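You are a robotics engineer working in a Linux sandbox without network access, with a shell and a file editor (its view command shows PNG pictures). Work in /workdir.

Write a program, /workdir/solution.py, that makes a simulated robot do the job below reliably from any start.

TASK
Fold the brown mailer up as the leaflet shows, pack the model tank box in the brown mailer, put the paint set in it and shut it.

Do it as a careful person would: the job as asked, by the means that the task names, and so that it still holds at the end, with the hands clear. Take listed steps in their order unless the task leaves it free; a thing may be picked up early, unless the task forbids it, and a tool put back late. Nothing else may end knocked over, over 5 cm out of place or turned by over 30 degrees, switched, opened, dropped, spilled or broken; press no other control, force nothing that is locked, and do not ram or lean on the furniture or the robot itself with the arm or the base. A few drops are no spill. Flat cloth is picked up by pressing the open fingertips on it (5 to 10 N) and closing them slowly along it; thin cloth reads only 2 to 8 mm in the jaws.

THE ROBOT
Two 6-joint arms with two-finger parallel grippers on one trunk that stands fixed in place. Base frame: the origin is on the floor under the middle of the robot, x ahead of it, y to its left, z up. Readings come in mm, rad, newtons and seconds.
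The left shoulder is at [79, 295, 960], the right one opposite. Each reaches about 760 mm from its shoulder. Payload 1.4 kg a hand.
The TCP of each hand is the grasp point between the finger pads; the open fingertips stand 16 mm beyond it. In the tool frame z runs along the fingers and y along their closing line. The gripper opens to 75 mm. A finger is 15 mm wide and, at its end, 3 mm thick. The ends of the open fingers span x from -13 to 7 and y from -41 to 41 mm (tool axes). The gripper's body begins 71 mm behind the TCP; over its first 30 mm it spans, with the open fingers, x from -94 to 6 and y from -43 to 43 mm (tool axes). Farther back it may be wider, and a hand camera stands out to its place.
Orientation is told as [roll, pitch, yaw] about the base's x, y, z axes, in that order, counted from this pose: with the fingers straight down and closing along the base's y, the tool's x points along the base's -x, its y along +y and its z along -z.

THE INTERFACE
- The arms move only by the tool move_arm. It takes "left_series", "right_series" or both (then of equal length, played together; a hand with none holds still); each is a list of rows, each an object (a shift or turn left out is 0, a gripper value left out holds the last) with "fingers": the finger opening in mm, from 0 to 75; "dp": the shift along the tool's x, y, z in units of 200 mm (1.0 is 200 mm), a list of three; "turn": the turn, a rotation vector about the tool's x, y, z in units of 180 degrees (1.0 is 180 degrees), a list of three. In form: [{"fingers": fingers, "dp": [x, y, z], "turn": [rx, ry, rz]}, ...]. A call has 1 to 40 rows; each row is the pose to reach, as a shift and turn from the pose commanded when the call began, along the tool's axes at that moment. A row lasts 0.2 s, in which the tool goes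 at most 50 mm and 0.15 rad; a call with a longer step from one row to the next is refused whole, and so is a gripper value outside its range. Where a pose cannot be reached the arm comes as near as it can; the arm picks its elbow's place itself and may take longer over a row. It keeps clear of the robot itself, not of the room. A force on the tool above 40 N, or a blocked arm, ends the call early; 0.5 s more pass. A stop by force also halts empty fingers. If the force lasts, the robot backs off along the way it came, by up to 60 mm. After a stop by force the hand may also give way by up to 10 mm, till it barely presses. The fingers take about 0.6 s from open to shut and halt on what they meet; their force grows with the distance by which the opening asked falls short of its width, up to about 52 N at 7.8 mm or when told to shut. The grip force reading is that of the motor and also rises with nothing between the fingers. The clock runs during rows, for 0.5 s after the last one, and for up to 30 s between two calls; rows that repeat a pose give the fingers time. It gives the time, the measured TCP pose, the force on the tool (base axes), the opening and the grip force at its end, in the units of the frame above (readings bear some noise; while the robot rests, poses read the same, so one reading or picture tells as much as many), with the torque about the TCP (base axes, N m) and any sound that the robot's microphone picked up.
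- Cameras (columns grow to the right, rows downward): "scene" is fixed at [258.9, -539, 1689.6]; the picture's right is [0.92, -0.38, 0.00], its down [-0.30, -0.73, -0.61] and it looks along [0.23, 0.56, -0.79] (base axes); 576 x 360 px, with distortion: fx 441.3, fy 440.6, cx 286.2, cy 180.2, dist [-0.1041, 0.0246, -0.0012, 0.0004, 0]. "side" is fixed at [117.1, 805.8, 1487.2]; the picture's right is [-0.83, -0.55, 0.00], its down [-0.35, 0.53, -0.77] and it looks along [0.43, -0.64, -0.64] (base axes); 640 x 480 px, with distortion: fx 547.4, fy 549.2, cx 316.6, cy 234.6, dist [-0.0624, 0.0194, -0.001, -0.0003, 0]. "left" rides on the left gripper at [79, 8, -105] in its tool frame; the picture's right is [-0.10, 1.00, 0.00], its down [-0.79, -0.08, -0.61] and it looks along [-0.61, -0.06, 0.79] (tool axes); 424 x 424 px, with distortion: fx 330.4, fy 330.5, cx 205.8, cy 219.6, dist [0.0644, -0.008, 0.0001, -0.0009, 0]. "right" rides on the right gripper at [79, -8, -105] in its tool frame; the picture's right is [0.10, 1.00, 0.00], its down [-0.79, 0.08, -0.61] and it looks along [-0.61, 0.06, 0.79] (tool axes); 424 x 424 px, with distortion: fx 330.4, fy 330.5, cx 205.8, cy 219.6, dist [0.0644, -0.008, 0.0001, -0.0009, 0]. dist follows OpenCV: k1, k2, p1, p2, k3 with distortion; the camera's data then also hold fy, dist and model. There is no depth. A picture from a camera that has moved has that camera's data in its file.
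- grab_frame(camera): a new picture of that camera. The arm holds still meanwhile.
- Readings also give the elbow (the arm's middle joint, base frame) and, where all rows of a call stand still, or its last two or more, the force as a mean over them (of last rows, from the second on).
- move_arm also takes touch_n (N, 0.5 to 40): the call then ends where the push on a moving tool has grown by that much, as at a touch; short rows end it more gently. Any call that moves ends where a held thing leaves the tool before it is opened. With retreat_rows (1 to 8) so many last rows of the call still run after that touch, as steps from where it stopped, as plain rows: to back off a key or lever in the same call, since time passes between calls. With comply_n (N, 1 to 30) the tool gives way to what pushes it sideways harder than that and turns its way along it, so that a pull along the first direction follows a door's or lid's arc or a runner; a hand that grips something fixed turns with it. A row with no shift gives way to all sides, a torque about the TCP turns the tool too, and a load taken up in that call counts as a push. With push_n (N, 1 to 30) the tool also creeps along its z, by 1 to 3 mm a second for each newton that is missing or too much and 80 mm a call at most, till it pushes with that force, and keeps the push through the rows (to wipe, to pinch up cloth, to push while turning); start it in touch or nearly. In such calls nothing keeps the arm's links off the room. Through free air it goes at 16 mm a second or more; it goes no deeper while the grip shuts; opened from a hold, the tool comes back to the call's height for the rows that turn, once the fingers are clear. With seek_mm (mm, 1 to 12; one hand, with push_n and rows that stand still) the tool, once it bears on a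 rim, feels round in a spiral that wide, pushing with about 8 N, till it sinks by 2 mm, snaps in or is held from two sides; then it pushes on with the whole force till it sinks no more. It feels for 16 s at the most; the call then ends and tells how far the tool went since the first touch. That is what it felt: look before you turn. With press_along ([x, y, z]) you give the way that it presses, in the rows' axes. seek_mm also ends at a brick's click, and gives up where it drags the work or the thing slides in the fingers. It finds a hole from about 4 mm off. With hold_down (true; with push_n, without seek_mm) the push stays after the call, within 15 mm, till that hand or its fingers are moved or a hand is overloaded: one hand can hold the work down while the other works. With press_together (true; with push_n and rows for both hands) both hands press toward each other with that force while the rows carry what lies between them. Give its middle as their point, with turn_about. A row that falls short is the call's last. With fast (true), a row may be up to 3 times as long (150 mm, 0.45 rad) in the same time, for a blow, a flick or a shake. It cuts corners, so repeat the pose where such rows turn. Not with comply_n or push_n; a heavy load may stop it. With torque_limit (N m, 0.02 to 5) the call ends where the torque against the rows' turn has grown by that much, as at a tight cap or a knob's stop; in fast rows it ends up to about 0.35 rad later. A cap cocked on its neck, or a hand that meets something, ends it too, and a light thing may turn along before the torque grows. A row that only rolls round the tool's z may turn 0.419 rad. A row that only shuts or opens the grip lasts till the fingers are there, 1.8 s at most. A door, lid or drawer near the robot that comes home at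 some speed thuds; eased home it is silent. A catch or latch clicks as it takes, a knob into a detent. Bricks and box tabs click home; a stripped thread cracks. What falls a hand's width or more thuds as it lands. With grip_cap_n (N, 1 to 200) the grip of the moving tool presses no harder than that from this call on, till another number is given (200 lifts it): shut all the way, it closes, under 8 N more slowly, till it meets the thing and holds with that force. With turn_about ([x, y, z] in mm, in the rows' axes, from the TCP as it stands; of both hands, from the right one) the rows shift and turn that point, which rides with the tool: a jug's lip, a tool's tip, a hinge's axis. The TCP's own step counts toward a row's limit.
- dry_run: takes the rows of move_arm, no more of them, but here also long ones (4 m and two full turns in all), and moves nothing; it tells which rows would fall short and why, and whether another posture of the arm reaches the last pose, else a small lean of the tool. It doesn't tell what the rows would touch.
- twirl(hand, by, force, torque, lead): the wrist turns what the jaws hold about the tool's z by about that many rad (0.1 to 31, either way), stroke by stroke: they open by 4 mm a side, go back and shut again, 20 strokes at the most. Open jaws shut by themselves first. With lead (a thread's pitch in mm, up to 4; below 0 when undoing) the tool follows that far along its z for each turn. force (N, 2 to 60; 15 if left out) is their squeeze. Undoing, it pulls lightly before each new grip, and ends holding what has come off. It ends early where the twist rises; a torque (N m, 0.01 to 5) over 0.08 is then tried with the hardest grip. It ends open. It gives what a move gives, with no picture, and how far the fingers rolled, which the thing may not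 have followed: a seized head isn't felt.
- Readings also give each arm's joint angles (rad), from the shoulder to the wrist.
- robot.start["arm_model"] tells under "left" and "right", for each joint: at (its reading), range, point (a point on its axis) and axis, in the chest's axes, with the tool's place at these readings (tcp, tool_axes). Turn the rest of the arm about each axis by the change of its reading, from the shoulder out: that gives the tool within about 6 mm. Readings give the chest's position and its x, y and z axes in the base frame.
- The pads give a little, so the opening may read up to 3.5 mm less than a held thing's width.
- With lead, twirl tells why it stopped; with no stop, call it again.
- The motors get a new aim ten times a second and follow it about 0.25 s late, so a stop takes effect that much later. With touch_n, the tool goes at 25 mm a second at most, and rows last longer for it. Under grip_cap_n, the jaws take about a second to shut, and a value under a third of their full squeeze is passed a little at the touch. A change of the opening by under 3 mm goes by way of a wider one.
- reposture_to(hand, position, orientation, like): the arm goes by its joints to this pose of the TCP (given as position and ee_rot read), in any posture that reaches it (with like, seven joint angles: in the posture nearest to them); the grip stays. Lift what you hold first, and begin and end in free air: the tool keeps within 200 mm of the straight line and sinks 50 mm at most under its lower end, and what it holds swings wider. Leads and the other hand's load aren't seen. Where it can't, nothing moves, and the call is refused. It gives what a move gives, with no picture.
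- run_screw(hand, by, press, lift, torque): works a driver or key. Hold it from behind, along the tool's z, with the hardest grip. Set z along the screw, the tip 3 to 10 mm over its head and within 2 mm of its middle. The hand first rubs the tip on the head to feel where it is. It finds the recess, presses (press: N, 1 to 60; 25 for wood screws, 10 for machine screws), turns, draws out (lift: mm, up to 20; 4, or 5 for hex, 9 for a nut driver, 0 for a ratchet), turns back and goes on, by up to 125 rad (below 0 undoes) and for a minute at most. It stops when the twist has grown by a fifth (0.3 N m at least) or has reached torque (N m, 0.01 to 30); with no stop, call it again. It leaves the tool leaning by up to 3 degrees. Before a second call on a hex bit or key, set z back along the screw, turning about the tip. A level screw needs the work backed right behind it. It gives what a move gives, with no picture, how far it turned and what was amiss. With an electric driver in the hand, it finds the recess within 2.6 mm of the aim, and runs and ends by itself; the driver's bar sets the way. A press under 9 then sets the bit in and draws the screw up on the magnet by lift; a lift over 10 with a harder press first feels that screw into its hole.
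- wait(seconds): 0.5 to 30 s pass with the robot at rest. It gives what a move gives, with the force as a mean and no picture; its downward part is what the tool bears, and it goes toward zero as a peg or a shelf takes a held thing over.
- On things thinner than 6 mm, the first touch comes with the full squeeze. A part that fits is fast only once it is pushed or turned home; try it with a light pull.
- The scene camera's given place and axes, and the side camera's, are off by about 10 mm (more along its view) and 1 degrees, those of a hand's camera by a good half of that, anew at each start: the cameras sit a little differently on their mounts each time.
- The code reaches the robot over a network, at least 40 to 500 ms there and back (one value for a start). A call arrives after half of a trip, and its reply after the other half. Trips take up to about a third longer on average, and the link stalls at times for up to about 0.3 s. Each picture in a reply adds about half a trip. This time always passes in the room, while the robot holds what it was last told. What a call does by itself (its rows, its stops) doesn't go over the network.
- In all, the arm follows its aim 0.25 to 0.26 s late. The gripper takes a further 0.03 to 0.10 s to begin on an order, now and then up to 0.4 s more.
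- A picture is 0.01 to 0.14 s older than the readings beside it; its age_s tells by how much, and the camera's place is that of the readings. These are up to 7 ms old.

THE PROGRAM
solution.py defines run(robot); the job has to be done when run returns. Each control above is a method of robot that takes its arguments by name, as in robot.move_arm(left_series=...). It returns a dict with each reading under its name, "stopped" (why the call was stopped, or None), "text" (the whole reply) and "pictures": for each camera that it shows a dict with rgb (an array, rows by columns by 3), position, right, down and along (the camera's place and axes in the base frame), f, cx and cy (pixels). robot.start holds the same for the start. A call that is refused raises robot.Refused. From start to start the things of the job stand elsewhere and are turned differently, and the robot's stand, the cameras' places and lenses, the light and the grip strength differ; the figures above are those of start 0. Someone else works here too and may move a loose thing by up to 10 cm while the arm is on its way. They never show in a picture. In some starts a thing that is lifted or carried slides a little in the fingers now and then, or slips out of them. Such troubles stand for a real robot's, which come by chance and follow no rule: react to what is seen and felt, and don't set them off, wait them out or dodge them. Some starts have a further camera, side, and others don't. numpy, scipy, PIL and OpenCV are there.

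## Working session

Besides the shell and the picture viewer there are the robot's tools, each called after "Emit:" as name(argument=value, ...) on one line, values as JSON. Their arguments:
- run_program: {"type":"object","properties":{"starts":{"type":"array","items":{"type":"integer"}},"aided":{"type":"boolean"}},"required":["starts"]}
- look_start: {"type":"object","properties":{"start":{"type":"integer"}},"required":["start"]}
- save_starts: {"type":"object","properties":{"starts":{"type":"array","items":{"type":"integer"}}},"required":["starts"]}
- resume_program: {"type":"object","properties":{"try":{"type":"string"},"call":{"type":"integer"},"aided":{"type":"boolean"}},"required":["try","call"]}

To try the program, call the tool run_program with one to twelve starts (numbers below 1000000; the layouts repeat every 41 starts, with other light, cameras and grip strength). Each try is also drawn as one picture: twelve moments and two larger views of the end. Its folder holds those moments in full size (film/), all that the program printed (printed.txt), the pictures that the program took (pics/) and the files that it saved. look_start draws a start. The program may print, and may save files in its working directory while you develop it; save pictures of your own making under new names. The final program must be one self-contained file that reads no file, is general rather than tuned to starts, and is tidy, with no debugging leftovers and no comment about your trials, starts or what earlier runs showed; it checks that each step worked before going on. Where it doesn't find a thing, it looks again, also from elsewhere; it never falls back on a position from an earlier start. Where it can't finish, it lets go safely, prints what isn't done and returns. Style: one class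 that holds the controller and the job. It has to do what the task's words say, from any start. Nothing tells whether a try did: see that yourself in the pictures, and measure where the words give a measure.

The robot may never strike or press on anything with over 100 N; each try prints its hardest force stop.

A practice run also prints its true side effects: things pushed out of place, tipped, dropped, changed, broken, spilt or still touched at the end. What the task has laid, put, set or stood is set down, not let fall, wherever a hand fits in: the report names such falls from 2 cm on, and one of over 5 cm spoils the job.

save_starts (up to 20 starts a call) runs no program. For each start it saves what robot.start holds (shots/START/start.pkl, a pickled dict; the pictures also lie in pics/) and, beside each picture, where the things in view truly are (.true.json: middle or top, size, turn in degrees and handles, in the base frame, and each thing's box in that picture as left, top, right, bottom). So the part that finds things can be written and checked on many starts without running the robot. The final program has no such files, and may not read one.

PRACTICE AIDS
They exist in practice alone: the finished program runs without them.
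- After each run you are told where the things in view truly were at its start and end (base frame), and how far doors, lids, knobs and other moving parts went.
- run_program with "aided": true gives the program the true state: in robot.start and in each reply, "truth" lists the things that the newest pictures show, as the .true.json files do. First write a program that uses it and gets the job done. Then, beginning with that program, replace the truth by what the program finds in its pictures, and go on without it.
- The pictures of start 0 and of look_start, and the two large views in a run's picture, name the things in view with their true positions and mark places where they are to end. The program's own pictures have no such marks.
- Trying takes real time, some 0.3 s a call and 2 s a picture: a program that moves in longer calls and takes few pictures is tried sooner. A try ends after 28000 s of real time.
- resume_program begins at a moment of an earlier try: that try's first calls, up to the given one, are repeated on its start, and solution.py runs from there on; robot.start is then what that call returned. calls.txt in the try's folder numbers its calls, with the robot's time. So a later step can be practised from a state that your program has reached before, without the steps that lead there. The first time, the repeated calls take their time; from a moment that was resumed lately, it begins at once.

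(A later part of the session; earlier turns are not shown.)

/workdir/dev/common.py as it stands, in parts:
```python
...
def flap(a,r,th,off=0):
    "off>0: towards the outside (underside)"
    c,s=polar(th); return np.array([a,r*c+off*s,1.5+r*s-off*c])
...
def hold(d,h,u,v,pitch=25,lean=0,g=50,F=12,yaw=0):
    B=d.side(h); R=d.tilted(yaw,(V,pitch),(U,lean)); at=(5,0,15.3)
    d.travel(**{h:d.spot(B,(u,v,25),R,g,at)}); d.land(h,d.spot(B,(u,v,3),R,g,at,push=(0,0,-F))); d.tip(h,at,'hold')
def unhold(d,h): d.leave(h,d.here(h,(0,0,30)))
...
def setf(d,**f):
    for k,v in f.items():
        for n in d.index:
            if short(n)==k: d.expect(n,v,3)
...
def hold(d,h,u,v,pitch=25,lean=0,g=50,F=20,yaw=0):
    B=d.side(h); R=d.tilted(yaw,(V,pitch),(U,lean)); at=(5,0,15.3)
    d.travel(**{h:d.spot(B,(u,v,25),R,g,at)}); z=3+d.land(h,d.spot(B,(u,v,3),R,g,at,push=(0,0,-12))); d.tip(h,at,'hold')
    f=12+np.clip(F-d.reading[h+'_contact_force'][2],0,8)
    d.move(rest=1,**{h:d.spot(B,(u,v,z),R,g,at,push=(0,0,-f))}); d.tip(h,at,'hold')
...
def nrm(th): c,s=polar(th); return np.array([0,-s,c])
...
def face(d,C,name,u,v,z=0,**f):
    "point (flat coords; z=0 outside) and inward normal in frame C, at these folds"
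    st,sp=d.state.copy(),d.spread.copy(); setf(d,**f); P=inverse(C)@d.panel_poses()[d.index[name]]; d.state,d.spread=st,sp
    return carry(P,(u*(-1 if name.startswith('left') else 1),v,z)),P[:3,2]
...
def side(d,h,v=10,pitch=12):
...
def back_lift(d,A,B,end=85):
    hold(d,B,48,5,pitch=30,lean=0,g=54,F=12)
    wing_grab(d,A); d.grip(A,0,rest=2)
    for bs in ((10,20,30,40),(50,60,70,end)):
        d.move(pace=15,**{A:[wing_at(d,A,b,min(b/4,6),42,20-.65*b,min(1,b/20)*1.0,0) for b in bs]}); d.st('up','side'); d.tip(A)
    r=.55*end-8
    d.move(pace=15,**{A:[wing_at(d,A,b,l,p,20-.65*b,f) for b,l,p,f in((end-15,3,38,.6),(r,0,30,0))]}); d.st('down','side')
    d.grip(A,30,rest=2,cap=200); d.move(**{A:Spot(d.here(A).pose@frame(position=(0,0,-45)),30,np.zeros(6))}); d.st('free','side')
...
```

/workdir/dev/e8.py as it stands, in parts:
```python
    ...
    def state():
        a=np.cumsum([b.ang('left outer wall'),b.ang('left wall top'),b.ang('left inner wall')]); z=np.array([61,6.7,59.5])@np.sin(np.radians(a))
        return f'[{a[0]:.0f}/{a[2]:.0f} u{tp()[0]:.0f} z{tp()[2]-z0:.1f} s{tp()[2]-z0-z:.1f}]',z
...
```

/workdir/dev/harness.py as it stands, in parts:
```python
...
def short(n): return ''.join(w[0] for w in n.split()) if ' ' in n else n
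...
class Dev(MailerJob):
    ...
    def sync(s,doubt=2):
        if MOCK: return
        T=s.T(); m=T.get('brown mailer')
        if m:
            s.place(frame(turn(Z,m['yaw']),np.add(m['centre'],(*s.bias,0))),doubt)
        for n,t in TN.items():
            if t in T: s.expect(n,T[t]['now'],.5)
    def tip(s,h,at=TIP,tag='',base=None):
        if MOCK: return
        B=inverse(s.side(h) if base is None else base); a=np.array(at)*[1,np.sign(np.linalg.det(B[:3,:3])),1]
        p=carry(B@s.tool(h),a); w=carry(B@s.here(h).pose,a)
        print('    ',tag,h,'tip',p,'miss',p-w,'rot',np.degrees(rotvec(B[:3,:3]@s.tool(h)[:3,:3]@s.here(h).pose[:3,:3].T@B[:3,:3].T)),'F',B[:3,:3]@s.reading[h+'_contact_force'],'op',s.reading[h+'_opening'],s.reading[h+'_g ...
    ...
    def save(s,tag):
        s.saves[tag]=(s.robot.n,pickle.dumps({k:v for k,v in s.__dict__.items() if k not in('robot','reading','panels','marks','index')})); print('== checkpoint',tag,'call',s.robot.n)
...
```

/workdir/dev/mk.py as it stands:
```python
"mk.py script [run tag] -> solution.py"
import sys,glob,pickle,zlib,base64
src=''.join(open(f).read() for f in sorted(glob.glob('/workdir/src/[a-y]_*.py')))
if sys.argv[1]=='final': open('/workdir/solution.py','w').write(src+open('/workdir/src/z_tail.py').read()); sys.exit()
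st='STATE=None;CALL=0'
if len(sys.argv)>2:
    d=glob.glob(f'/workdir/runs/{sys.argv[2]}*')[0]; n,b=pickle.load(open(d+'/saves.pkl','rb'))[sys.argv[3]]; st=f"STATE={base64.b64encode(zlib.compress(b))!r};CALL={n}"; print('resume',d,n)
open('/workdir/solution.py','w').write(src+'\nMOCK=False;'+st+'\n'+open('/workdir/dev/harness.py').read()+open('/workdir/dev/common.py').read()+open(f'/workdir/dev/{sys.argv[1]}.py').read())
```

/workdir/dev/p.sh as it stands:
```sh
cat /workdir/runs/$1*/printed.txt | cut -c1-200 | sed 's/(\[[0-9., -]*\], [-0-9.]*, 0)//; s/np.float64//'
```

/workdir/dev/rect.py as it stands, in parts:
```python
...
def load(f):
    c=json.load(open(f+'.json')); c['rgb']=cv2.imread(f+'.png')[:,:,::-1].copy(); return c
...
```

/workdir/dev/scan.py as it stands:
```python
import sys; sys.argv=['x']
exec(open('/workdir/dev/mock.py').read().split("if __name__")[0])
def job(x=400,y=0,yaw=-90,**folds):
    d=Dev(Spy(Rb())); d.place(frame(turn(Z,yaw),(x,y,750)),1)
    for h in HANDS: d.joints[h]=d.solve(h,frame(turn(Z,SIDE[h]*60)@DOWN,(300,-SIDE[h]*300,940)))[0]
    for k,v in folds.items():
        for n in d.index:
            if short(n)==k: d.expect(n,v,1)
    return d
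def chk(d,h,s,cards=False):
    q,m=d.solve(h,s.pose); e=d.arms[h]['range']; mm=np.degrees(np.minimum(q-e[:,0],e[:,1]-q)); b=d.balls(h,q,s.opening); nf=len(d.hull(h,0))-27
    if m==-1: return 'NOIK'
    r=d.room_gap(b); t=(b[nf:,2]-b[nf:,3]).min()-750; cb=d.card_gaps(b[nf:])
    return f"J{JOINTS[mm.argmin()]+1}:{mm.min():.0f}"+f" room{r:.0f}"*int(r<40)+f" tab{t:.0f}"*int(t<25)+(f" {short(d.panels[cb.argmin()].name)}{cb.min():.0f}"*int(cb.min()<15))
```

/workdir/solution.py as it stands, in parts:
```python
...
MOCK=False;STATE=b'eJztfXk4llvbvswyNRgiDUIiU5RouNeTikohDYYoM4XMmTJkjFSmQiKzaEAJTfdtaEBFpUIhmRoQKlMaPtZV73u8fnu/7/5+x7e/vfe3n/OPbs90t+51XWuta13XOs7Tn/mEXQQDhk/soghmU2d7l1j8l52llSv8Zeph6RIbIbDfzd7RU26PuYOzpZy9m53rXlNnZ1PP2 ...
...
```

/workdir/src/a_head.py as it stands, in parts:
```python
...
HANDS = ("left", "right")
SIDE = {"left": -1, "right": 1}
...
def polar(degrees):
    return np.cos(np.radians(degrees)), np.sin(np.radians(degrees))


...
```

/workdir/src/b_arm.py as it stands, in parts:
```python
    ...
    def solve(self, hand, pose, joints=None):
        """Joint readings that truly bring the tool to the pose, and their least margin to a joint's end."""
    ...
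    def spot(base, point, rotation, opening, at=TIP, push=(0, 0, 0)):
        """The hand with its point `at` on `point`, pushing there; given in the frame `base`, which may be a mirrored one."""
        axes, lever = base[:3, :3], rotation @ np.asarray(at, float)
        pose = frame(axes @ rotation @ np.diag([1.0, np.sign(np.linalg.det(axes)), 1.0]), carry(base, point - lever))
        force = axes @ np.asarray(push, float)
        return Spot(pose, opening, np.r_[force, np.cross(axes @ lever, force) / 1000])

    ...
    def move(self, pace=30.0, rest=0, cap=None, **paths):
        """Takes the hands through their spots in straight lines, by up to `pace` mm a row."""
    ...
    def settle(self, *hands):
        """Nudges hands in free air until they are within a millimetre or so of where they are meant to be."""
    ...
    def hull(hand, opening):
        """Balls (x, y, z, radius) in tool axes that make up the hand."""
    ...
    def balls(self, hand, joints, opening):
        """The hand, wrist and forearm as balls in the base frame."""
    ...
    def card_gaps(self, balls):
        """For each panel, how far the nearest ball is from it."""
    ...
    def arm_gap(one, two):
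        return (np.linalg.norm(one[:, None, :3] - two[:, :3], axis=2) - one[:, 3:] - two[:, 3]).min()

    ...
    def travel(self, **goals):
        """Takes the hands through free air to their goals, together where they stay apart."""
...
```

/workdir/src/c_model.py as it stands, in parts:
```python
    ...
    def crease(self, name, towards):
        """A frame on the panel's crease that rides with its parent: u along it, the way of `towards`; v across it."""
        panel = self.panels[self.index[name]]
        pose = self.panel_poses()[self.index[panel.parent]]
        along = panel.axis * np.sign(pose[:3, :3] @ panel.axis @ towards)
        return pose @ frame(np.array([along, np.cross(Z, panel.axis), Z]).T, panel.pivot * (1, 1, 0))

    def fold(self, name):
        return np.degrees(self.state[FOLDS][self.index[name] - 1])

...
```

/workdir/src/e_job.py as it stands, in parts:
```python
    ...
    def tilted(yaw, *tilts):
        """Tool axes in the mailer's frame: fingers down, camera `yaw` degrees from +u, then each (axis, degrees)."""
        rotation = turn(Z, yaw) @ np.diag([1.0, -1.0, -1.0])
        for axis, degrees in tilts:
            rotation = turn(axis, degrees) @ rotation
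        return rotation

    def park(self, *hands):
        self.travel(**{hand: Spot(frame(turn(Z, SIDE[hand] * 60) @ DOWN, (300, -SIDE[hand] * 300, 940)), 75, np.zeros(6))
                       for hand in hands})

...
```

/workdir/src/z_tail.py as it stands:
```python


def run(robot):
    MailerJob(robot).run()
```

Emit:
resume_program(try="049_start6", call=238, aided=true)

```text
start 6: the program ran to its end; ended at 394 s after 49 calls; force stops 0; side effects: mailer left inner is still touched; picture: runs/054_start6/film.png
truly, at the start (base frame, mm): brown mailer middle [359.0, -21.0, 751.0], turned -83.0 degrees; model tank box middle [369.0, 354.0, 760.0], turned -59.0 degrees; brown mailer inside top [363.0, -20.0, 753.0], turned -83.0 degrees; paint set middle [631.0, -86.0, 758.0], turned -169.0 degrees; brown mailer left wall top middle [342.0, 131.0, 751.0], turned to -0.0 degrees (shut 90.0, open 0.0); brown mailer right front ear middle [292.0, -137.0, 751.0], turned to -0.0 degrees (shut 90.0, open 0.0); brown mailer left inner wall middle [338.0, 164.0, 751.0], turned to -0.0 degrees (shut 90.0, open 0.0); brown mailer left outer wall middle [346.0, 97.0, 751.0], turned to 0.0 degrees (shut 90.0, open 0.0); brown mailer right outer wall middle [373.0, -139.0, 751.0], turned to 0.0 degrees (shut 90.0, open 0.0); brown mailer left front ear middle [267.0, 77.0, 751.0], turned to -0.0 degrees (shut 90.0, open 0.0); brown mailer front wall middle [278.0, -30.0, 751.0], turned to 0.0 degrees (shut 90.0, open 0.0); brown mailer right wall top middle [377.0, -173.0, 751.0], turned to -0.0 degrees (shut 90.0, open 0.0); brown mailer right inner wall middle [381.0, -206.0, 751.0], turned to -0.0 degrees (shut 90.0, open 0.0);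 brown mailer left back ear middle [427.0, 95.0, 751.0], turned to 0.0 degrees (shut 90.0, open 0.0); brown mailer right back ear middle [452.0, -119.0, 751.0], turned to 0.0 degrees (shut 90.0, open 0.0); brown mailer back wall middle [441.0, -12.0, 751.0], turned to -0.0 degrees (shut 90.0, open 0.0)
truly, at the end (base frame, mm): brown mailer middle [398.0, -13.0, 752.0], turned -100.0 degrees; model tank box middle [369.0, 354.0, 760.0], turned -59.0 degrees; brown mailer inside top [402.0, -14.0, 753.0], turned -100.0 degrees; paint set middle [660.0, -132.0, 758.0], turned -156.0 degrees; brown mailer left inner wall middle [430.0, 170.0, 751.0], turned to 2.7 degrees (shut 90.0, open 0.0); brown mailer left wall top middle [424.0, 137.0, 752.0], turned to -2.8 degrees (shut 90.0, open 0.0); brown mailer left outer wall middle [418.0, 104.0, 752.0], turned to 0.0 degrees (shut 90.0, open 0.0); brown mailer right lid wing middle [434.0, -119.0, 863.0], turned to 19.3 degrees (shut 90.0, open 0.0); brown mailer right back ear middle [440.0, -128.0, 780.0], turned to -18.0 degrees (shut 90.0, open 0.0); brown mailer left back ear middle [476.0, 81.0, 780.0], turned to -18.0 degrees (shut 90.0, open 0.0); brown mailer left front ear middle [349.0, 102.0, 778.0], turned to -27.2 degrees (shut 90.0, open 0.0); brown mailer right inner wall middle [367.0, -196.0, 758.0], turned to 12.3 degrees (shut 90.0, open 0.0); brown mailer right wall top middle [372.0, -164.0, 752.0], turned to -0.6 degrees (shut 90.0, open 0.0); brown mailer right outer wall middle [378.0, -130.0, 752.0], turned to 0.1 degrees (shut 90.0, open 0.0); brown mailer left lid wing middle [470.0, 75.0, 863.0], turned to 11.3 degrees (shut 90.0, open 0.0); brown mailer lid middle [458.0, -24.0, 862.0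], turned to -0.8 degrees (shut 90.0, open 0.0)
truly, parts that move: brown mailer left wall top turns from 90 (shut) to 0 (open) degrees: -0 at the start, -2.8 to 0.4 on the way, -2.8 at the end; brown mailer right front ear turns from 90 (shut) to 0 (open) degrees: -0 at the start, -47.8 to -0 on the way, -27.2 at the end; brown mailer left inner wall turns from 90 (shut) to 0 (open) degrees: -0 at the start, -0 to 5.5 on the way, 2.7 at the end; brown mailer left outer wall turns from 90 (shut) to 0 (open) degrees: 0 at the start, 0 to 2.6 on the way, 0 at the end; brown mailer right outer wall turns from 90 (shut) to 0 (open) degrees: 0 at the start, 0 to 0.1 on the way, 0.1 at the end; brown mailer left front ear turns from 90 (shut) to 0 (open) degrees: -0 at the start, -47.8 to -0 on the way, -27.2 at the end; brown mailer front wall turns from 90 (shut) to 0 (open) degrees: 0 at the start, 0 to 152.9 on the way, 78.2 at the end; brown mailer right wall top turns from 90 (shut) to 0 (open) degrees: -0 at the start, -0.7 to -0 on the way, -0.6 at the end
-1.    3. ] miss [ 1.4 -1.  -1.1] rot [-0.1 -0.3  0.2] F [0.  0.7 8.6] op 74.8 0.1
[266 t370] held ([401.0, -13.0, 752.0], -99.0, 0) lid=0.8 tuck=-1.2 lfe=-27.2 lt=-2.7 li=2.7 lw=11.3 ri=12.3 rw=23.0
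== checkpoint b1 call 266
[269 t376] behind ([401.0, -13.0, 752.0], -99.0, 0) back=31.7 lid=0.8 tuck=-1.2 lfe=-27.2 lt=-2.8 li=2.6 lw=11.3 rw=26.4
[271 t379] 85 ([399.0, -13.0, 762.0], -100.0, 4) back=77.5 lid=3.9 tuck=-1.1 lfe=-27.2 lt=-1.3 li=4.7 lw=11.3 rw=23.1
      right tip [ 63.5  16.8 111.3] miss [ 1.5  4.4 -0.5] rot [ 1.   0.  -0.4] F [ 1.2  5.6 -2.2] op 0.0 40.0
[273 t381] (107, 88, 58, 1.6) ([398.0, -13.0, 752.0], -100.0, 0) back=102.1 lid=3.9 tuck=-1.0 lfe=-27.2 lt=-2.7 li=2.5 lw=11.3 rw=22.9
      right tip [ 61.8 -23.2  88.9] miss [-0.2  1.1  2.8] rot [0.8 0.6 0.2] F [-0.5  3.9 -0.4] op 0.0 39.9
[275 t383] (128, 56, 42, 3) ([398.0, -13.0, 751.0], -100.0, 0) back=131.6 lid=1.6 lfe=-27.2 lt=-2.8 li=2.6 rfe=-27.2 rw=22.9
      right tip [ 61.3 -45.1  48.1] miss [ -0.7 -11.8   1.6] rot [-2.2  0.7  0.9] F [ 1.  -2.2  4.6] op 0.0 40.2
[277 t384] (144, 50, 35, 8) ([398.0, -13.0, 751.0], -100.0, 0) front=87.1 back=140.0 lid=1.6 lbe=-5.4 lt=-2.8 li=2.6 rfe=-27.2 rbe=-5.3 rw=22.9
      right tip [ 61.8 -51.8  40.5] miss [ -0.2 -12.2   8.4] rot [-3.9  1.8  0.3] F [ 4.8  2.  12.9] op 0.0 39.9
[279 t385] (148, 50, 35, 10) ([398.0, -13.0, 751.0], -100.0, 0) front=87.1 back=144.1 lid=1.6 lbe=-13.4 lt=-2.8 li=2.6 rfe=-27.2 rbe=-13.4 rw=22.9
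      right tip [ 61.6 -54.9  37. ] miss [ -0.4 -13.3   7.7] rot [-4.1  1.5  0.1] F [ 5.1  5.2 18.1] op 0.0 40.2
[281 t386] (152, 50, 35, 12) ([398.0, -13.0, 751.0], -100.0, 0) front=86.8 back=147.1 lid=1.0 lbe=-21.6 lt=-2.8 li=2.6 rfe=-27.2 rbe=-21.6 rw=22.4
      right tip [ 62.1 -57.3  34.2] miss [  0.1 -13.9   7.9] rot [-4.1  1.8  0.1] F [ 5.1  3.7 19. ] op 0.0 39.4
[283 t387] ff 14.5 ([398.0, -13.0, 751.0], -100.0, 0) front=83.3 back=149.5 lid=-1.4 lbe=-28.2 lt=-2.8 li=2.6 rfe=-27.2 rbe=-28.2 rw=20.6
      right tip [ 63.  -61.3  30.9] miss [  1.  -17.8   4.6] rot [-4.8  1.5  0.2] F [ 3.9  3.3 19.8] op 0.0 40.2
[285 t389] ff 17.0 ([398.0, -13.0, 751.0], -100.0, 0) front=78.2 back=151.7 lid=-2.6 lbe=-36.8 lt=-2.8 li=2.6 rfe=-27.2 rbe=-36.8 rw=19.5
      right tip [ 64.1 -63.5  27.7] miss [  2.1 -20.1   1.4] rot [-5.1  1.4  0.2] F [ 3.6  3.8 21.9] op 0.0 40.0
[287 t394] free ([398.0, -13.0, 752.0], -100.0, 0) lid=-0.8 lfe=-27.2 lbe=-18.0 lt=-2.8 li=2.7 lw=11.3 rbe=-18.0 ri=12.3 rw=19.3
== checkpoint b2 call 287
real s 153
```

```bash
cd /workdir && sh dev/p.sh 054 | head -24; python - <<'EOF'
import pickle
log,_=pickle.load(open('/workdir/runs/054_start6/log.pkl','rb'))
print([(l['n'],l['camera']) for l in log])
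for t in log[-1]['truth']: print(t)
EOF
```

```text
[241 t336]   front=87.2 lfe=-27.2 li=5.4 lw=11.3 rfe=-27.2
     hold left tip [49.9  3.   2.6] miss [ 1.9 -2.  -1.8] rot [-0.1 -0.5  0. ] F [ 2.1 -2.1 11. ] op 54.1 0.0
     before right tip [-12.6  59.9   5.1] miss [-0.6 -0.1  0.1] rot [-0.1 -0.1 -0. ] F [ 1.  -0.2  2.1] op 45.6 0.0
      right tip [-11.   30.3  15.2] miss [ 1.   4.3 -6.8] rot [ 0.6 -0.8 -0.5] F [ 2.6  1.6 -2. ] op 45.7 0.9
[248 t347]   front=87.2 lfe=-27.2 li=5.4 lw=11.3 rw=26.3
     firm right tip [-10.   27.2  18.4] miss [ 2.   3.2 -5.6] rot [ 0.7 -0.4 -0.2] F [4.7 0.5 2.4] op 10.4 0.6
[251 t350] f  front=87.2 back=1.8 lfe=-27.2 li=5.4 lw=11.3 rw=28.2
[254 t354] up  front=87.2 back=35.6 lid=6.6 lfe=-27.2 li=5.5 lw=11.3 rw=42.4
      right tip [101.  125.2  96.5] miss [-0.2 -2.3 -5.6] rot [-1.3  0.  -0.2] F [-1.3  5.3 -5.9] op 2.5 14.0
  TXT 255 the left forearm leant on something, up to 4 N
[256 t357] up ([398.0, -14.0, 755.0], -101.0, 3) front=87.2 back=69.5 lid=9.6 lfe=-27.2 lo=2.6 li=5.5 lw=11.3 rw=45.7
      right tip [104.2  40.3 126.9] miss [4.7 4.6 1.5] rot [-0.2  0.8 -2.7] F [ 0.1  5.6 -1.7] op 4.5 17.3
[258 t360] down  front=87.2 back=31.6 lid=4.2 tuck=-1.2 lfe=-27.2 lo=0.8 li=5.5 lw=11.3 rw=31.4
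[261 t362] free  front=87.2 back=30.8 lid=0.8 lfe=-27.2 lo=0.8 li=5.5 lw=11.3 rw=23.0
     hold left tip [179.4  -1.    3. ] miss [ 1.4 -1.  -1.1] rot [-0.1 -0.3  0.2] F [0.  0.7 8.6] op 74.8 0.1
[266 t370] held  lid=0.8 tuck=-1.2 lfe=-27.2 lt=-2.7 li=2.7 lw=11.3 ri=12.3 rw=23.0
== checkpoint b1 call 266
[269 t376] behind  back=31.7 lid=0.8 tuck=-1.2 lfe=-27.2 lt=-2.8 li=2.6 lw=11.3 rw=26.4
[271 t379] 85 ([399.0, -13.0, 762.0], -100.0, 4) back=77.5 lid=3.9 tuck=-1.1 lfe=-27.2 lt=-1.3 li=4.7 lw=11.3 rw=23.1
      right tip [ 63.5  16.8 111.3] miss [ 1.5  4.4 -0.5] rot [ 1.   0.  -0.4] F [ 1.2  5.6 -2.2] op 0.0 40.0
[273 t381] (107, 88, 58, 1.6)  back=102.1 lid=3.9 tuck=-1.0 lfe=-27.2 lt=-2.7 li=2.5 lw=11.3 rw=22.9
      right tip [ 61.8 -23.2  88.9] miss [-0.2  1.1  2.8] rot [0.8 0.6 0.2] F [-0.5  3.9 -0.4] op 0.0 39.9
[275 t383] (128, 56, 42, 3)  back=131.6 lid=1.6 lfe=-27.2 lt=-2.8 li=2.6 rfe=-27.2 rw=22.9
      right tip [ 61.3 -45.1  48.1] miss [ -0.7 -11.8   1.6] rot [-2.2  0.7  0.9] F [ 1.  -2.2  4.6] op 0.0 40.2
[(241, 'left'), (248, 'right'), (251, 'right'), (254, 'side'), (256, 'side'), (258, 'side'), (261, 'side'), (266, 'left'), (269, 'right'), (271, 'side'), (273, 'side'), (275, 'side'), (277, 'side'), (279, 'side'), (281, 'side'), (283, 'side'), (285, 'side'), (287, 'side')]
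{'name': 'brown mailer', 'centre': [398.0, -13.0, 752.0], 'size': [176.0, 103.0, 3.0], 'yaw': -100.0, 'tilt': 0, 'foot_top_z': [750.0, 753.0]}
{'name': 'model tank box', 'centre': [369.0, 354.0, 760.0], 'size': [125.0, 54.0, 21.0], 'yaw': -59.0, 'tilt': 0, 'foot_top_z': [750.0, 771.0]}
{'name': 'brown mailer inside', 'top': [402.0, -14.0, 753.0], 'size': [132.0, 76.0], 'yaw': -100.0}
{'name': 'paint set', 'centre': [660.0, -132.0, 758.0], 'size': [100.0, 44.0, 17.0], 'yaw': -156.0, 'tilt': 0, 'foot_top_z': [750.0, 767.0]}
{'name': 'brown mailer left inner wall', 'centre': [430.0, 170.0, 751.0], 'handles': [[433.0, 192.0, 751.0]], 'moves': 'turns', 'axis': [0.99, -0.17, 0.0], 'pivot': [425.0, 141.0, 751.0], 'now': 2.7, 'shut_open': [90.0, 0.0]}
{'name': 'brown mailer left wall top', 'centre': [424.0, 137.0, 752.0], 'moves': 'turns', 'axis': [0.99, -0.17, 0.0], 'pivot': [423.0, 134.0, 752.0], 'now': -2.8, 'shut_open': [90.0, 0.0]}
{'name': 'brown mailer left outer wall', 'centre': [418.0, 104.0, 752.0], 'moves': 'turns', 'axis': [0.99, -0.17, 0.0], 'pivot': [413.0, 74.0, 752.0], 'now': 0.0, 'shut_open': [90.0, 0.0]}
{'name': 'brown mailer right lid wing', 'centre': [434.0, -119.0, 863.0], 'handles': [[424.0, -138.0, 873.0]], 'moves': 'turns', 'axis': [-0.09, 0.02, -1.0], 'pivot': [444.0, -99.0, 860.0], 'now': 19.3, 'shut_open': [90.0, 0.0]}
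{'name': 'brown mailer right back ear', 'centre': [440.0, -128.0, 780.0], 'handles': [[442.0, -145.0, 776.0]], 'moves': 'turns', 'axis': [-0.07, 0.01, -1.0], 'pivot': [437.0, -106.0, 783.0], 'now': -18.0, 'shut_open': [90.0, 0.0]}
{'name': 'brown mailer left back ear', 'centre': [476.0, 81.0, 780.0], 'handles': [[483.0, 96.0, 776.0]], 'moves': 'turns', 'axis': [0.07, -0.01, 1.0], 'pivot': [466.0, 61.0, 783.0], 'now': -18.0, 'shut_open': [90.0, 0.0]}
{'name': 'brown mailer left front ear', 'centre': [349.0, 102.0, 778.0], 'handles': [[345.0, 118.0, 772.0]], 'moves': 'turns', 'axis': [0.23, -0.04, -0.97], 'pivot': [355.0, 80.0, 782.0], 'now': -27.2, 'shut_open': [90.0, 0.0]}
{'name': 'brown mailer right inner wall', 'centre': [367.0, -196.0, 758.0], 'handles': [[363.0, -217.0, 762.0]], 'moves': 'turns', 'axis': [-0.99, 0.17, 0.0], 'pivot': [372.0, -167.0, 751.0], 'now': 12.3, 'shut_open': [90.0, 0.0]}
{'name': 'brown mailer right wall top', 'centre': [372.0, -164.0, 752.0], 'moves': 'turns', 'axis': [-0.99, 0.17, 0.0], 'pivot': [373.0, -160.0, 752.0], 'now': -0.6, 'shut_open': [90.0, 0.0]}
{'name': 'brown mailer right outer wall', 'centre': [378.0, -130.0, 752.0], 'moves': 'turns', 'axis': [-0.99, 0.17, 0.0], 'pivot': [383.0, -100.0, 752.0], 'now': 0.1, 'shut_open': [90.0, 0.0]}
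{'name': 'brown mailer left lid wing', 'centre': [470.0, 75.0, 863.0], 'handles': [[470.0, 96.0, 873.0]], 'moves': 'turns', 'axis': [0.09, -0.02, 1.0], 'pivot': [470.0, 52.0, 861.0], 'now': 11.3, 'shut_open': [90.0, 0.0]}
{'name': 'brown mailer lid', 'centre': [458.0, -24.0, 862.0], 'moves': 'turns', 'axis': [-0.17, -0.99, 0.0], 'pivot': [453.0, -23.0, 812.0], 'now': -0.8, 'shut_open': [90.0, 0.0]}
```

View /workdir/runs/054_start6/film.png

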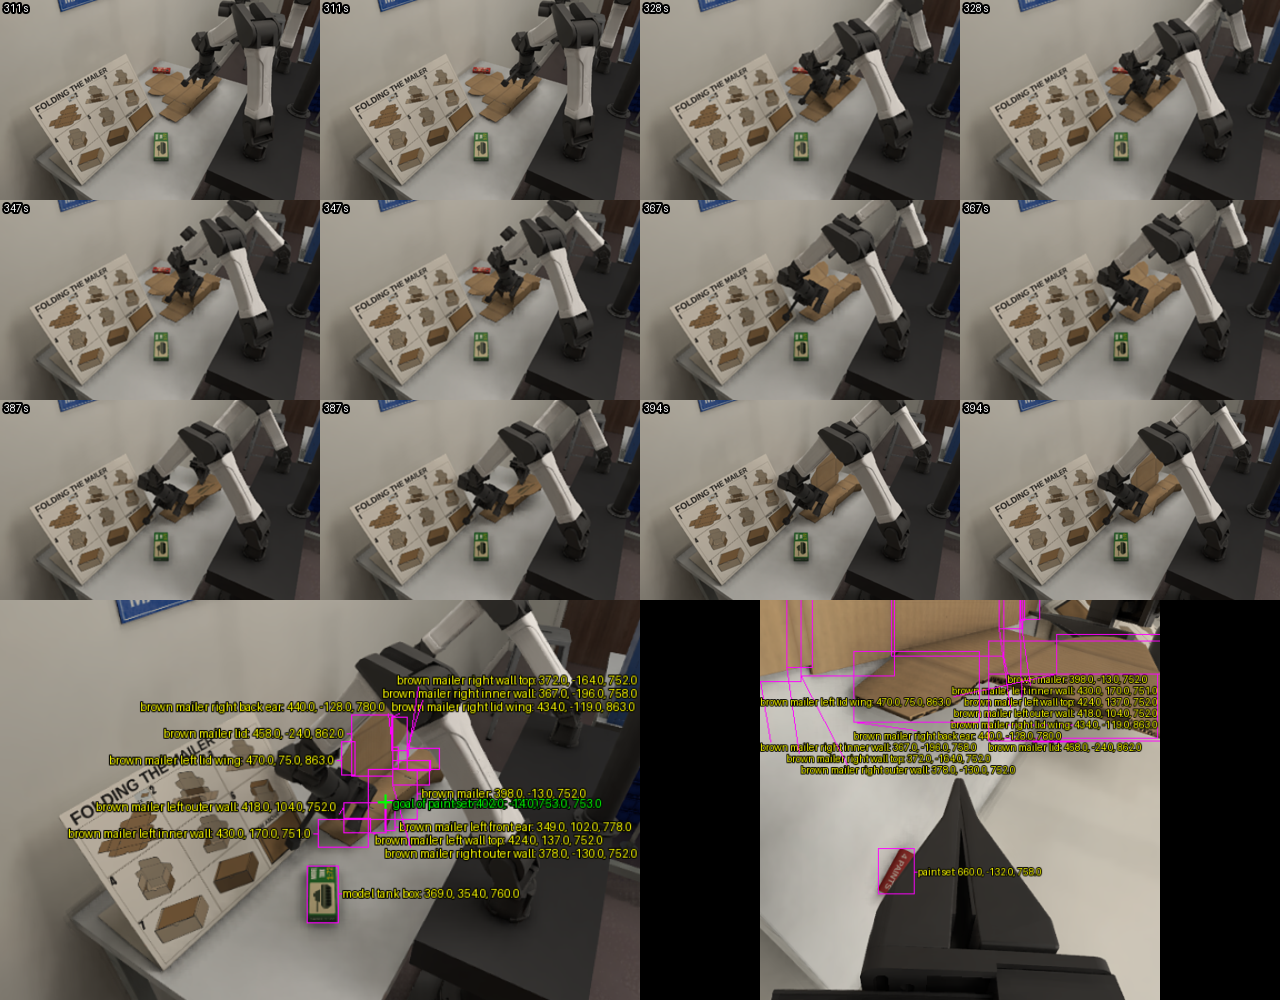

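```bash
cd /workdir
python - <<'EOF'
import sys
sys.argv=['x']
exec(open('/workdir/dev/scan.py').read())
import pickle
log,_=pickle.load(open('/workdir/runs/054_start6/log.pkl','rb'))
l=[x for x in log if x['n']==256][0]
d=job(400,-12,-100,front=87,back=69.5,lid=9.6,lw=11,rw=45)
d.state[:36]=l['state'][:36]
b=d.balls('left',l['joints']['left'],54); nf=len(d.hull('left',0))
for k in range(nf-8,len(b)):
    g=d.card_gaps(b[k:k+1]); print(k-nf,b[k],short(d.panels[g.argmin()].name),g.min().round(0))
print(d.arm_gap(b,d.balls('right',l['joints']['right'],0)))
for t in l['truth']:
    if 'leaf' in t['name'] or 'tuck' in t['name']: print(t)
EOF
ls runs/054_start6/pics
```

```text
-8 [450.3  72.4 849.1  15. ] lw 25.0
-7 [421.5  67.5 904.7  35. ] lw 44.0
-6 [423.3  82.4 930.7  35. ] lw 50.0
-5 [425.1  97.3 956.7  35. ] lid 64.0
-4 [434.1 104.9 853.5  12. ] lw 45.0
-3 [436.2 122.1 843.5  12. ] lw 47.0
-2 [438.3 139.2 833.5  12. ] lw 55.0
-1 [441.2 162.5 820.   24. ] li 43.0
0 [367.5 118.6 921.1  35. ] front 73.0
1 [396.  101.8 928.7  35. ] lw 75.0
2 [423.7  85.5 936.1  35. ] lw 52.0
3 [451.4  69.1 943.5  35. ] tuck 27.0
4 [480.   52.3 951.2  35. ] tuck -4.0
5 [ 409.4   93.9 1008.2   54. ] tuck 73.0
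6 [ 373.9  114.8 1037.3   32. ] tuck 144.0
7 [ 345.5  131.6 1060.5   32. ] tuck 184.0
8 [ 317.1  148.4 1083.8   32. ] tuck 225.0
9 [ 288.6  165.1 1107.    32. ] rfe 261.0
10 [ 260.2  181.9 1130.3   32. ] rfe 292.0
11 [ 231.8  198.6 1153.5   32. ] rfe 325.0
107.62169520527962
282_right.json
282_right.png
285_left.json
285_left.png
293_right.json
293_right.png
296_right.json
296_right.png
299_side.json
299_side.png
301_side.json
301_side.png
303_side.json
303_side.png
306_side.json
306_side.png
312_left.json
312_left.png
315_right.json
315_right.png
317_side.json
317_side.png
319_side.json
319_side.png
321_side.json
321_side.png
323_side.json
323_side.png
325_side.json
325_side.png
327_side.json
327_side.png
330_side.json
330_side.png
332_side.json
332_side.png
334_side.json
334_side.png
```

```bash
cd /workdir && python - <<'EOF'
import sys
sys.argv=['x']
exec(open('/workdir/dev/scan.py').read())
d=job(400,-15,-90,front=87,back=87,rfe=-27,lfe=-27)
print(np.degrees(d.arms['right']['range']))
for h in HANDS:
  for yaw in (90,70,50,30,0):
    for pitch in (45,55):
      for lean in (0,15):
        out=[]
        for (u,v) in ((123,75),(115,25),(85,12),(60,25),(47,38)):
            s=d.spot(d.side(h),(u,v,14),d.tilted(yaw,(V,pitch),(U,lean)),0,(3,0,15))
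            q,m=d.solve(h,s.pose); out.append(chk(d,h,s))
        print(h[0],yaw,pitch,lean,' | '.join(out))
EOF
```

```text
[[-148.  173.]
 [ -88.  118.]
 [   2.  175.]
 [ -88.   88.]
 [   2.  178.]
 [-118.  118.]]
l 90 45 0 J7:-48 | J7:-44 | J7:-37 | J7:-33 lw-5 | J7:-31 lw-7
l 90 45 15 J7:-48 | J7:-44 | J7:-37 lw9 | J7:-33 lw-3 | J7:-32 lw-6
l 90 55 0 J7:-50 | J7:-46 | J7:-37 | J7:-32 | J7:-30 lw6
l 90 55 15 J7:-50 tab12 li9 | J7:-46 tab12 li13 | J7:-38 tab12 | J7:-34 tab12 lfe0 | J7:-32 tab12 lfe-1
l 70 45 0 J7:-26 | J7:-22 | J7:-14 | J7:-11 lw7 | J7:-9 lw-8
l 70 45 15 J7:-26 | J7:-22 | J7:-15 | J7:-12 lfe1 | J7:-11 lfe-7
l 70 55 0 J7:-28 | J7:-24 | J7:-15 | J7:-10 | J7:-8 lw-0
l 70 55 15 J7:-28 | J7:-24 | J7:-16 | J7:-12 lfe-2 | J7:-10 lfe-3
l 50 45 0 J7:-4 lw8 | J7:-0 | J7:7 | J7:11 lw7 | J7:12 lw-6
l 50 45 15 J7:-4 | J7:-0 | J7:6 | J7:10 lfe7 | J7:10 front2
l 50 55 0 J7:-6 tab22 | J7:-2 tab22 | J7:7 tab22 | J7:11 tab22 lw6 | J7:13 tab22 lw-7
l 50 55 15 J7:-6 | J7:-2 | J7:5 | J7:9 lfe8 | J7:11 lfe1
l 30 45 0 J7:17 lw-7 | J7:21 | J7:27 lw12 | J7:31 lw-3 | J7:32 lw-16
l 30 45 15 J7:17 lw10 | J7:21 | J7:27 | J7:30 front12 | J7:31 lw8
l 30 55 0 J7:15 tab6 lw11 | J7:19 tab6 | J7:27 tab6 li6 | J7:32 tab6 lw-2 | J7:33 tab6 lw-16
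l 30 55 15 J7:14 tab18 | J7:19 tab18 | J7:26 tab18 | J7:30 tab18 | J7:31 tab18 lw4
l 0 45 0 J6:44 tab19 lw-6 | J6:45 tab19 lw-9 | J6:47 tab19 lw1 | J6:48 tab19 lw-13 | J6:48 tab19 lw-14
l 0 45 15 J7:46 tab20 lw-6 | J4:48 tab20 | J4:47 tab20 | J4:52 tab20 lw9 | J6:55 tab20 lw-4
l 0 55 0 J6:34 tab-6 lw13 | J6:35 tab-6 lw5 | J6:36 tab-6 li-5 | J6:38 tab-6 lw-12 | J6:38 tab-6 lw-14
l 0 55 15 J6:37 tab-4 lw13 | J6:38 tab-4 | J6:41 tab-4 li-3 | J6:43 tab-4 li-7 | J6:44 tab-4 li-7
r 90 45 0 J7:-55 | J7:-52 | J7:-44 | J7:-39 rw-5 | J7:-37 rw-7
r 90 45 15 J7:-54 | J7:-51 | J7:-43 rw9 | J7:-39 rw-3 | J7:-37 rw-6
r 90 55 0 J7:-58 | J7:-55 | J7:-46 | J7:-39 | J7:-37 rw6
r 90 55 15 J7:-58 tab12 ri9 | J7:-55 tab12 ri13 | J7:-46 tab12 | J7:-40 tab12 rfe0 | J7:-38 tab12 rfe-1
r 70 45 0 J7:-32 | J7:-29 | J7:-21 | J7:-17 rw7 | J7:-15 rw-8
r 70 45 15 J7:-32 | J7:-28 | J7:-21 | J7:-17 rfe1 | J7:-15 rfe-7
r 70 55 0 J7:-36 | J7:-33 | J7:-23 | J7:-17 | J7:-15 rw3
r 70 55 15 J7:-36 | J7:-32 | J7:-23 | J7:-18 rfe-2 | J7:-16 rfe-3
r 50 45 0 J7:-10 rw8 | J7:-7 | J7:1 | J7:5 rw7 | J7:6 rw-6
r 50 45 15 J7:-10 | J7:-6 | J7:1 | J7:5 rfe7 | J7:6 front2
r 50 55 0 J7:-14 tab22 | J7:-10 tab22 | J7:-1 tab22 | J7:4 tab22 rw6 | J7:7 tab22 rw-7
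r 50 55 15 J7:-14 | J7:-10 | J7:-2 | J7:3 rfe8 | J7:5 rfe1
r 30 45 0 J7:11 rw-7 | J7:14 | J7:21 rw12 | J7:25 rw-3 | J7:27 rw-16
r 30 45 15 J7:11 rw10 | J7:15 | J7:22 | J7:25 front12 | J7:26 rw8
r 30 55 0 J7:7 tab6 rw11 | J7:11 tab6 | J7:20 tab6 ri6 | J7:25 tab6 rw-2 | J7:27 tab6 rw-16
r 30 55 15 J7:7 tab18 | J7:11 tab18 | J7:19 tab18 | J7:24 tab18 | J7:26 tab18 rw4
r 0 45 0 J7:41 tab19 rw-6 | J6:44 tab19 rw-9 | J6:45 tab19 rw1 | J6:46 tab19 rw-13 | J6:47 tab19 rw-14
r 0 45 15 J7:41 tab20 rw-6 | J7:45 tab20 | J4:45 tab20 | J4:50 tab20 rw9 | J6:53 tab20 rw-4
r 0 55 0 J6:33 tab-6 rw13 | J6:34 tab-6 rw5 | J6:35 tab-6 ri-5 | J6:36 tab-6 rw-12 | J6:36 tab-6 rw-14
r 0 55 15 J6:35 tab-4 rw13 | J6:36 tab-4 | J6:39 tab-4 ri-3 | J6:41 tab-4 ri-7 | J6:41 tab-4 ri-7
```

```bash
cd /workdir && cat >> dev/common.py <<'EOF'
def nudge_front(d,h,to=112):
    C=d.crease('front',-SIDE[h]*Y); R=d.tilted(0,(V,40),(U,-8)); at=(3,0,15); w=d.fold('front')
    S=lambda th,off,f=0,dz=0:d.spot(C,flap(55,48,th,off)+[0,0,dz],R,0,at,f*nrm(th))
    d.travel(**{h:S(w,16,0,35)}); d.move(pace=12,**{h:S(w,14)})
    d.move(pace=10,**{h:[S(w,3),S(95,3,1),S(to,3,1.8)]}); d.st('nudged',h); d.tip(h,at,'',C)
    d.move(pace=10,**{h:[S(95,3,.5),S(82,8),S(82,8,0,35)]}); d.st('free',h)
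def flatten(d,h,to=-22):
    C=d.crease(h+' wing',-Z); R=d.tilted(0,(V,42),(U,14)); at=(3,0,15); w=d.fold(h+' wing'); B=d.side(h); k=h[0]+'w'
    P=lambda phi,off:face(d,B,h+' wing',120,168,3+off,**{k:phi})
    S=lambda phi,off,f=0,dp=(0,0,0):d.spot(B,P(phi,off)[0]+dp,R,0,at,-f*P(phi,off)[1])
    d.travel(**{h:S(w,16,0,(20,-10,25))}); d.move(pace=12,**{h:S(w,14)})
    d.move(pace=8,**{h:[S(w,2),S(to/2,2,.7),S(to,-3,1)]}); d.st('pushed',h); d.tip(h,at)
    d.move(pace=12,**{h:[S(0,12),S(0,12,0,(30,-15,10))]}); d.st('free',h)
def ear3(d,h,which,z=14,e=39,last=2.4):
    B=d.side(h); name=f'{h} {which} ear'; k=short(name); w=-1 if which=='front' else 1; e0=d.fold(name); at=(3,0,15)
    def R(x):
        t=np.clip((x-10)/50,0,1)
        return d.tilted(15+13*t,(V,51-t),(U,3+15*t)) if w>0 else d.tilted(0,(V,45),(U,4-12*np.clip((x-80)/60,0,1)))
    def S(x,f=0,off=0,dp=(0,0,0)):
        p,n=face(d,B,name,85+e,w*(50+z),-off-2-3*abs(polar(x)[1]),**{k:x}); p[2]=z
        return d.spot(B,p+dp,R(x),0,at,f*n*(1,1,0))
    d.travel(**{h:S(e0,0,14,(30,0,35))}); d.move(pace=12,**{h:S(e0,0,14)}); d.settle(h)
    for xs in ((e0,e0+20,15,35),(55,75,95),(115,135,150),(165,)):
        d.move(pace=10,**{h:[S(x,np.interp(x-e0,(0,20,190),(0,1,1.8))) for x in xs]}); d.tip(h,at,f'ear {xs[-1]}'); d.st('',h)
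    d.move(pace=10,rest=1,**{h:S(175,last)}); d.tip(h,at,f'ear last'); d.st('',h)
    d.move(pace=12,**{h:[S(150,.8),S(125,.3),S(100),S(80),S(70,0,5,(25,0,25))]}); d.st('free',h)
EOF
cat > dev/s17.py <<'EOF'
def script(d):
    A,B='right','left'
    setf(d,front=77,back=85,rfe=-27,lfe=-27,rbe=-18,lbe=-18,ri=12,rw=19,lw=11,li=3,lid=0)
    nudge_front(d,A); d.sync()
    unhold(d,B); d.park(B); hold(d,A,48,-4,pitch=38,lean=10,g=44,F=11); d.st('held',A); d.sync()
    flatten(d,B); d.sync(); d.save('f')
    ear3(d,B,'back'); d.sync()
    if MOCK: setf(d,lbe=90)
    ear3(d,B,'front'); d.sync(); d.save('e')
EOF
python dev/mk.py s17 054 b2 && python dev/mock.py
```

```text
resume /workdir/runs/054_start6 287
nudge_front:917 r n17 J6:24    fing  
nudge_front:917 r n3 J4:34    fing front:5 
nudge_front:918 r n6 J4:35    fing front:-4 
nudge_front:919 r n8 J4:36    fing front:-3 
leave:211 l n6 J7:30   bodytable23 fing li:0 
script:944 l n7 J5:22    fing  
hold:815 r n8 J4:41    fing  
land:204 r n5 J4:47   bodytable23 fing base:-2,front:6 | BODY front:11,ri:14
land:206 r n3 J4:47   bodytable23 fing base:-2,front:6 | BODY front:11,ri:14
flatten:924 l n7 J5:27    fing  
flatten:924 l n3 J7:37    fing  
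flatten:925 l n7 J7:38    fing lw:-4 
flatten:926 l n6 J7:33    fing lw:-3 
== checkpoint f call 287
ear3:935 l n12 J7:9    fing  
ear3:935 l n4 J7:15   bodytable9 fing lw:-6,lbe:-2 | BODY lw:1
ear3:937 l n7 J7:13   bodytable9 fing lw:-6,lbe:-4 | BODY lw:0
ear3:937 l n6 J7:10   bodytable22 fing  
ear3:937 l n6 J7:16    fing  | BODY lw:14
ear3:937 l n2 J7:21    fing lw:6 | BODY lw:6
ear3:938 l n2 J7:21    fing lw:-1,back:2 | BODY lw:-1
ear3:939 l n12 J7:3    fing  | BODY lw:7
ear3:935 l n6 J7:9    fing  
ear3:935 l n4 J7:36   bodytable19 fing lfe:-0 
ear3:937 l n8 J7:38   bodytable19 fing lfe:-4 
ear3:937 l n6 J7:39   bodytable19 fing  
ear3:937 l n6 J6:43   bodytable18 fing lw:6 | BODY lw:6
ear3:937 l n2 J6:43   bodytable18 fing lw:6 | BODY lw:6
ear3:938 l n2 J6:43   bodytable18 fing front:2 | BODY lw:9
ear3:939 l n12 J7:35   bodytable18 fing lw:6 | BODY lw:6
== checkpoint e call 287
```

```bash
cd /workdir && python - <<'EOF'
import sys
sys.argv=['x']
exec(open('/workdir/dev/scan.py').read())
d=job(400,-15,-90,front=87,back=86,rfe=-27,lfe=-27,rbe=-18)
h='right'
def gap(s):
    q,m=d.solve(h,s.pose); b=d.balls(h,q,0); e=d.arms[h]['range']; g=d.card_gaps(b)
    return min(g[d.index['right wing']],g[d.index['lid']],g[d.index['tuck']]),(b[-30:,2]-b[-30:,3]).min()-750,np.degrees(np.minimum(q-e[:,0],e[:,1]-q)).min()
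for yaw,pitch,lean in ((0,52,0),(0,54,0),(15,51,3),(15,54,0),(22,56,0),(-15,54,0),(-30,58,0),(-45,62,0),(15,50,18),(20,48,24),(10,48,26),(0,45,28)):
    out=[]
    for x in (-35,-18,0,20,45,90,135,160,175):
        e=43 if x<60 else 39; c,s=polar(x)
        s=d.spot(d.side(h),(85+e*c+4*s,51.5-e*s+4*c,16),d.tilted(yaw,(V,pitch),(U,lean)),0,(3,0,15)); g=gap(s); out.append(f"{g[0]:4.0f}/{g[2]:3.0f}")
    print(yaw,pitch,lean,' '.join(out),'tab',round(g[1]))
EOF
```

```text
0 52 0   -1/ 37   -1/ 36    3/ 36    4/ 36    3/ 37    3/ 38   -7/ 39  -16/ 39  -19/ 39 tab 4
0 54 0    1/ 35    2/ 34    7/ 34    7/ 34    7/ 35    3/ 36   -7/ 37  -15/ 37  -18/ 37 tab -1
15 51 3   -6/ 25   -1/ 24    7/ 24   14/ 24   23/ 27   19/ 34    1/ 40  -13/ 41  -16/ 41 tab 11
15 54 0    1/ 24    2/ 23   10/ 22   15/ 23   21/ 26   17/ 34   -0/ 37  -16/ 38  -16/ 38 tab 2
22 56 0    0/ 16    9/ 15   19/ 14   25/ 15   31/ 18   21/ 26    2/ 33  -14/ 35  -16/ 35 tab 1
-15 54 0    6/ 34    9/ 34    6/ 34    7/ 34    1/ 35  -16/ 36  -15/ 37  -19/ 37  -28/ 37 tab -1
-30 58 0   29/ 30   26/ 30   24/ 30   16/ 30    7/ 30  -10/ 31  -15/ 32  -16/ 33  -17/ 33 tab -6
-45 62 0   45/ 26   46/ 26   40/ 26   33/ 26   19/ 26  -10/ 27  -15/ 28  -16/ 28  -15/ 29 tab -6
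15 50 18    3/ 25   16/ 24   28/ 24   39/ 25   45/ 27   38/ 34   22/ 39    9/ 40   -1/ 40 tab 20
20 48 24   14/ 21   26/ 20   37/ 20   46/ 20   51/ 23   47/ 29   34/ 34   21/ 35   11/ 34 tab 31
10 48 26    9/ 31   21/ 30   33/ 30   44/ 30   50/ 33   47/ 33   33/ 37   19/ 41   10/ 44 tab 23
0 45 28    1/ 41   13/ 41   26/ 40   39/ 39   48/ 35   47/ 33   33/ 38   20/ 42   10/ 44 tab 21
```

```bash
cd /workdir && python - <<'EOF'
s=open('dev/common.py').read()
old=s[s.index("        t=np.clip((x-10)/50,0,1)"):s.index("    def S(x,f=0,off=0,dp=(0,0,0)):")]
new="""        y,p,l=[np.interp(x,(0,25,50,90),c) for c in((-35,-10,10,12),(51,49,47,46),(0,8,20,26))]
        return d.tilted(y,(V,p),(U,l)) if w>0 else d.tilted(0,(V,45),(U,4-6*np.clip((x-80)/60,0,1)))
"""
s=s.replace(old,new).replace("def ear3(d,h,which,z=14,e=39","def ear3(d,h,which,z=15,e=40")
open('dev/common.py','w').write(s)
EOF
sed -i "s/flatten(d,B); d.sync(); d.save('f')/flatten(d,B); d.sync(); d.save('f')\n    if MOCK: setf(d,lw=0,back=85,front=86)/" dev/s17.py; python dev/mk.py s17 054 b2 && python dev/mock.py | grep ear3
```

```text
resume /workdir/runs/054_start6 287
ear3:935 l n15 J5:23    fing  
ear3:935 l n4 J5:26   bodytable13 fing  
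ear3:937 l n11 J5:36   bodytable8 fing lbe:-4,lw:-4 | BODY lw:2
ear3:937 l n7 J7:28   bodytable16 fing  
ear3:937 l n6 J7:33    fing  | BODY front:10,lfe:13
ear3:937 l n2 J7:37    fing  | BODY front:12
ear3:938 l n2 J7:37    fing back:2 | BODY lw:12
ear3:939 l n12 J7:23    fing  | BODY front:10
ear3:935 l n9 J7:23    fing  
ear3:935 l n4 J7:36   bodytable20 fing lfe:4 
ear3:937 l n8 J7:38   bodytable20 fing lfe:-4 
ear3:937 l n6 J7:39   bodytable20 fing  
ear3:937 l n6 J6:44   bodytable20 fing  
ear3:937 l n2 J6:44   bodytable20 fing front:3,lfe:3 
ear3:938 l n2 J6:45   bodytable20 fing front:-5,lfe:-5 
ear3:939 l n12 J7:35   bodytable20 fing front:4,lfe:5 
```

```bash
cd /workdir && sed -i "s/p,n=face(d,B,name,85+e,w\*(50+z)/p,n=face(d,B,name,85+np.interp(x,(20,60),(43,e)),w*(50+z)/" dev/common.py; python dev/mk.py s17 054 b2 && python dev/mock.py | grep -E "ear3|Err" | head -4
```

```text
resume /workdir/runs/054_start6 287
ear3:935 l n15 J5:23    fing  
ear3:935 l n4 J5:26   bodytable13 fing  
ear3:937 l n11 J5:35   bodytable8 fing lbe:-3,lw:-1 | BODY lw:5
ear3:937 l n7 J7:28   bodytable16 fing  
```

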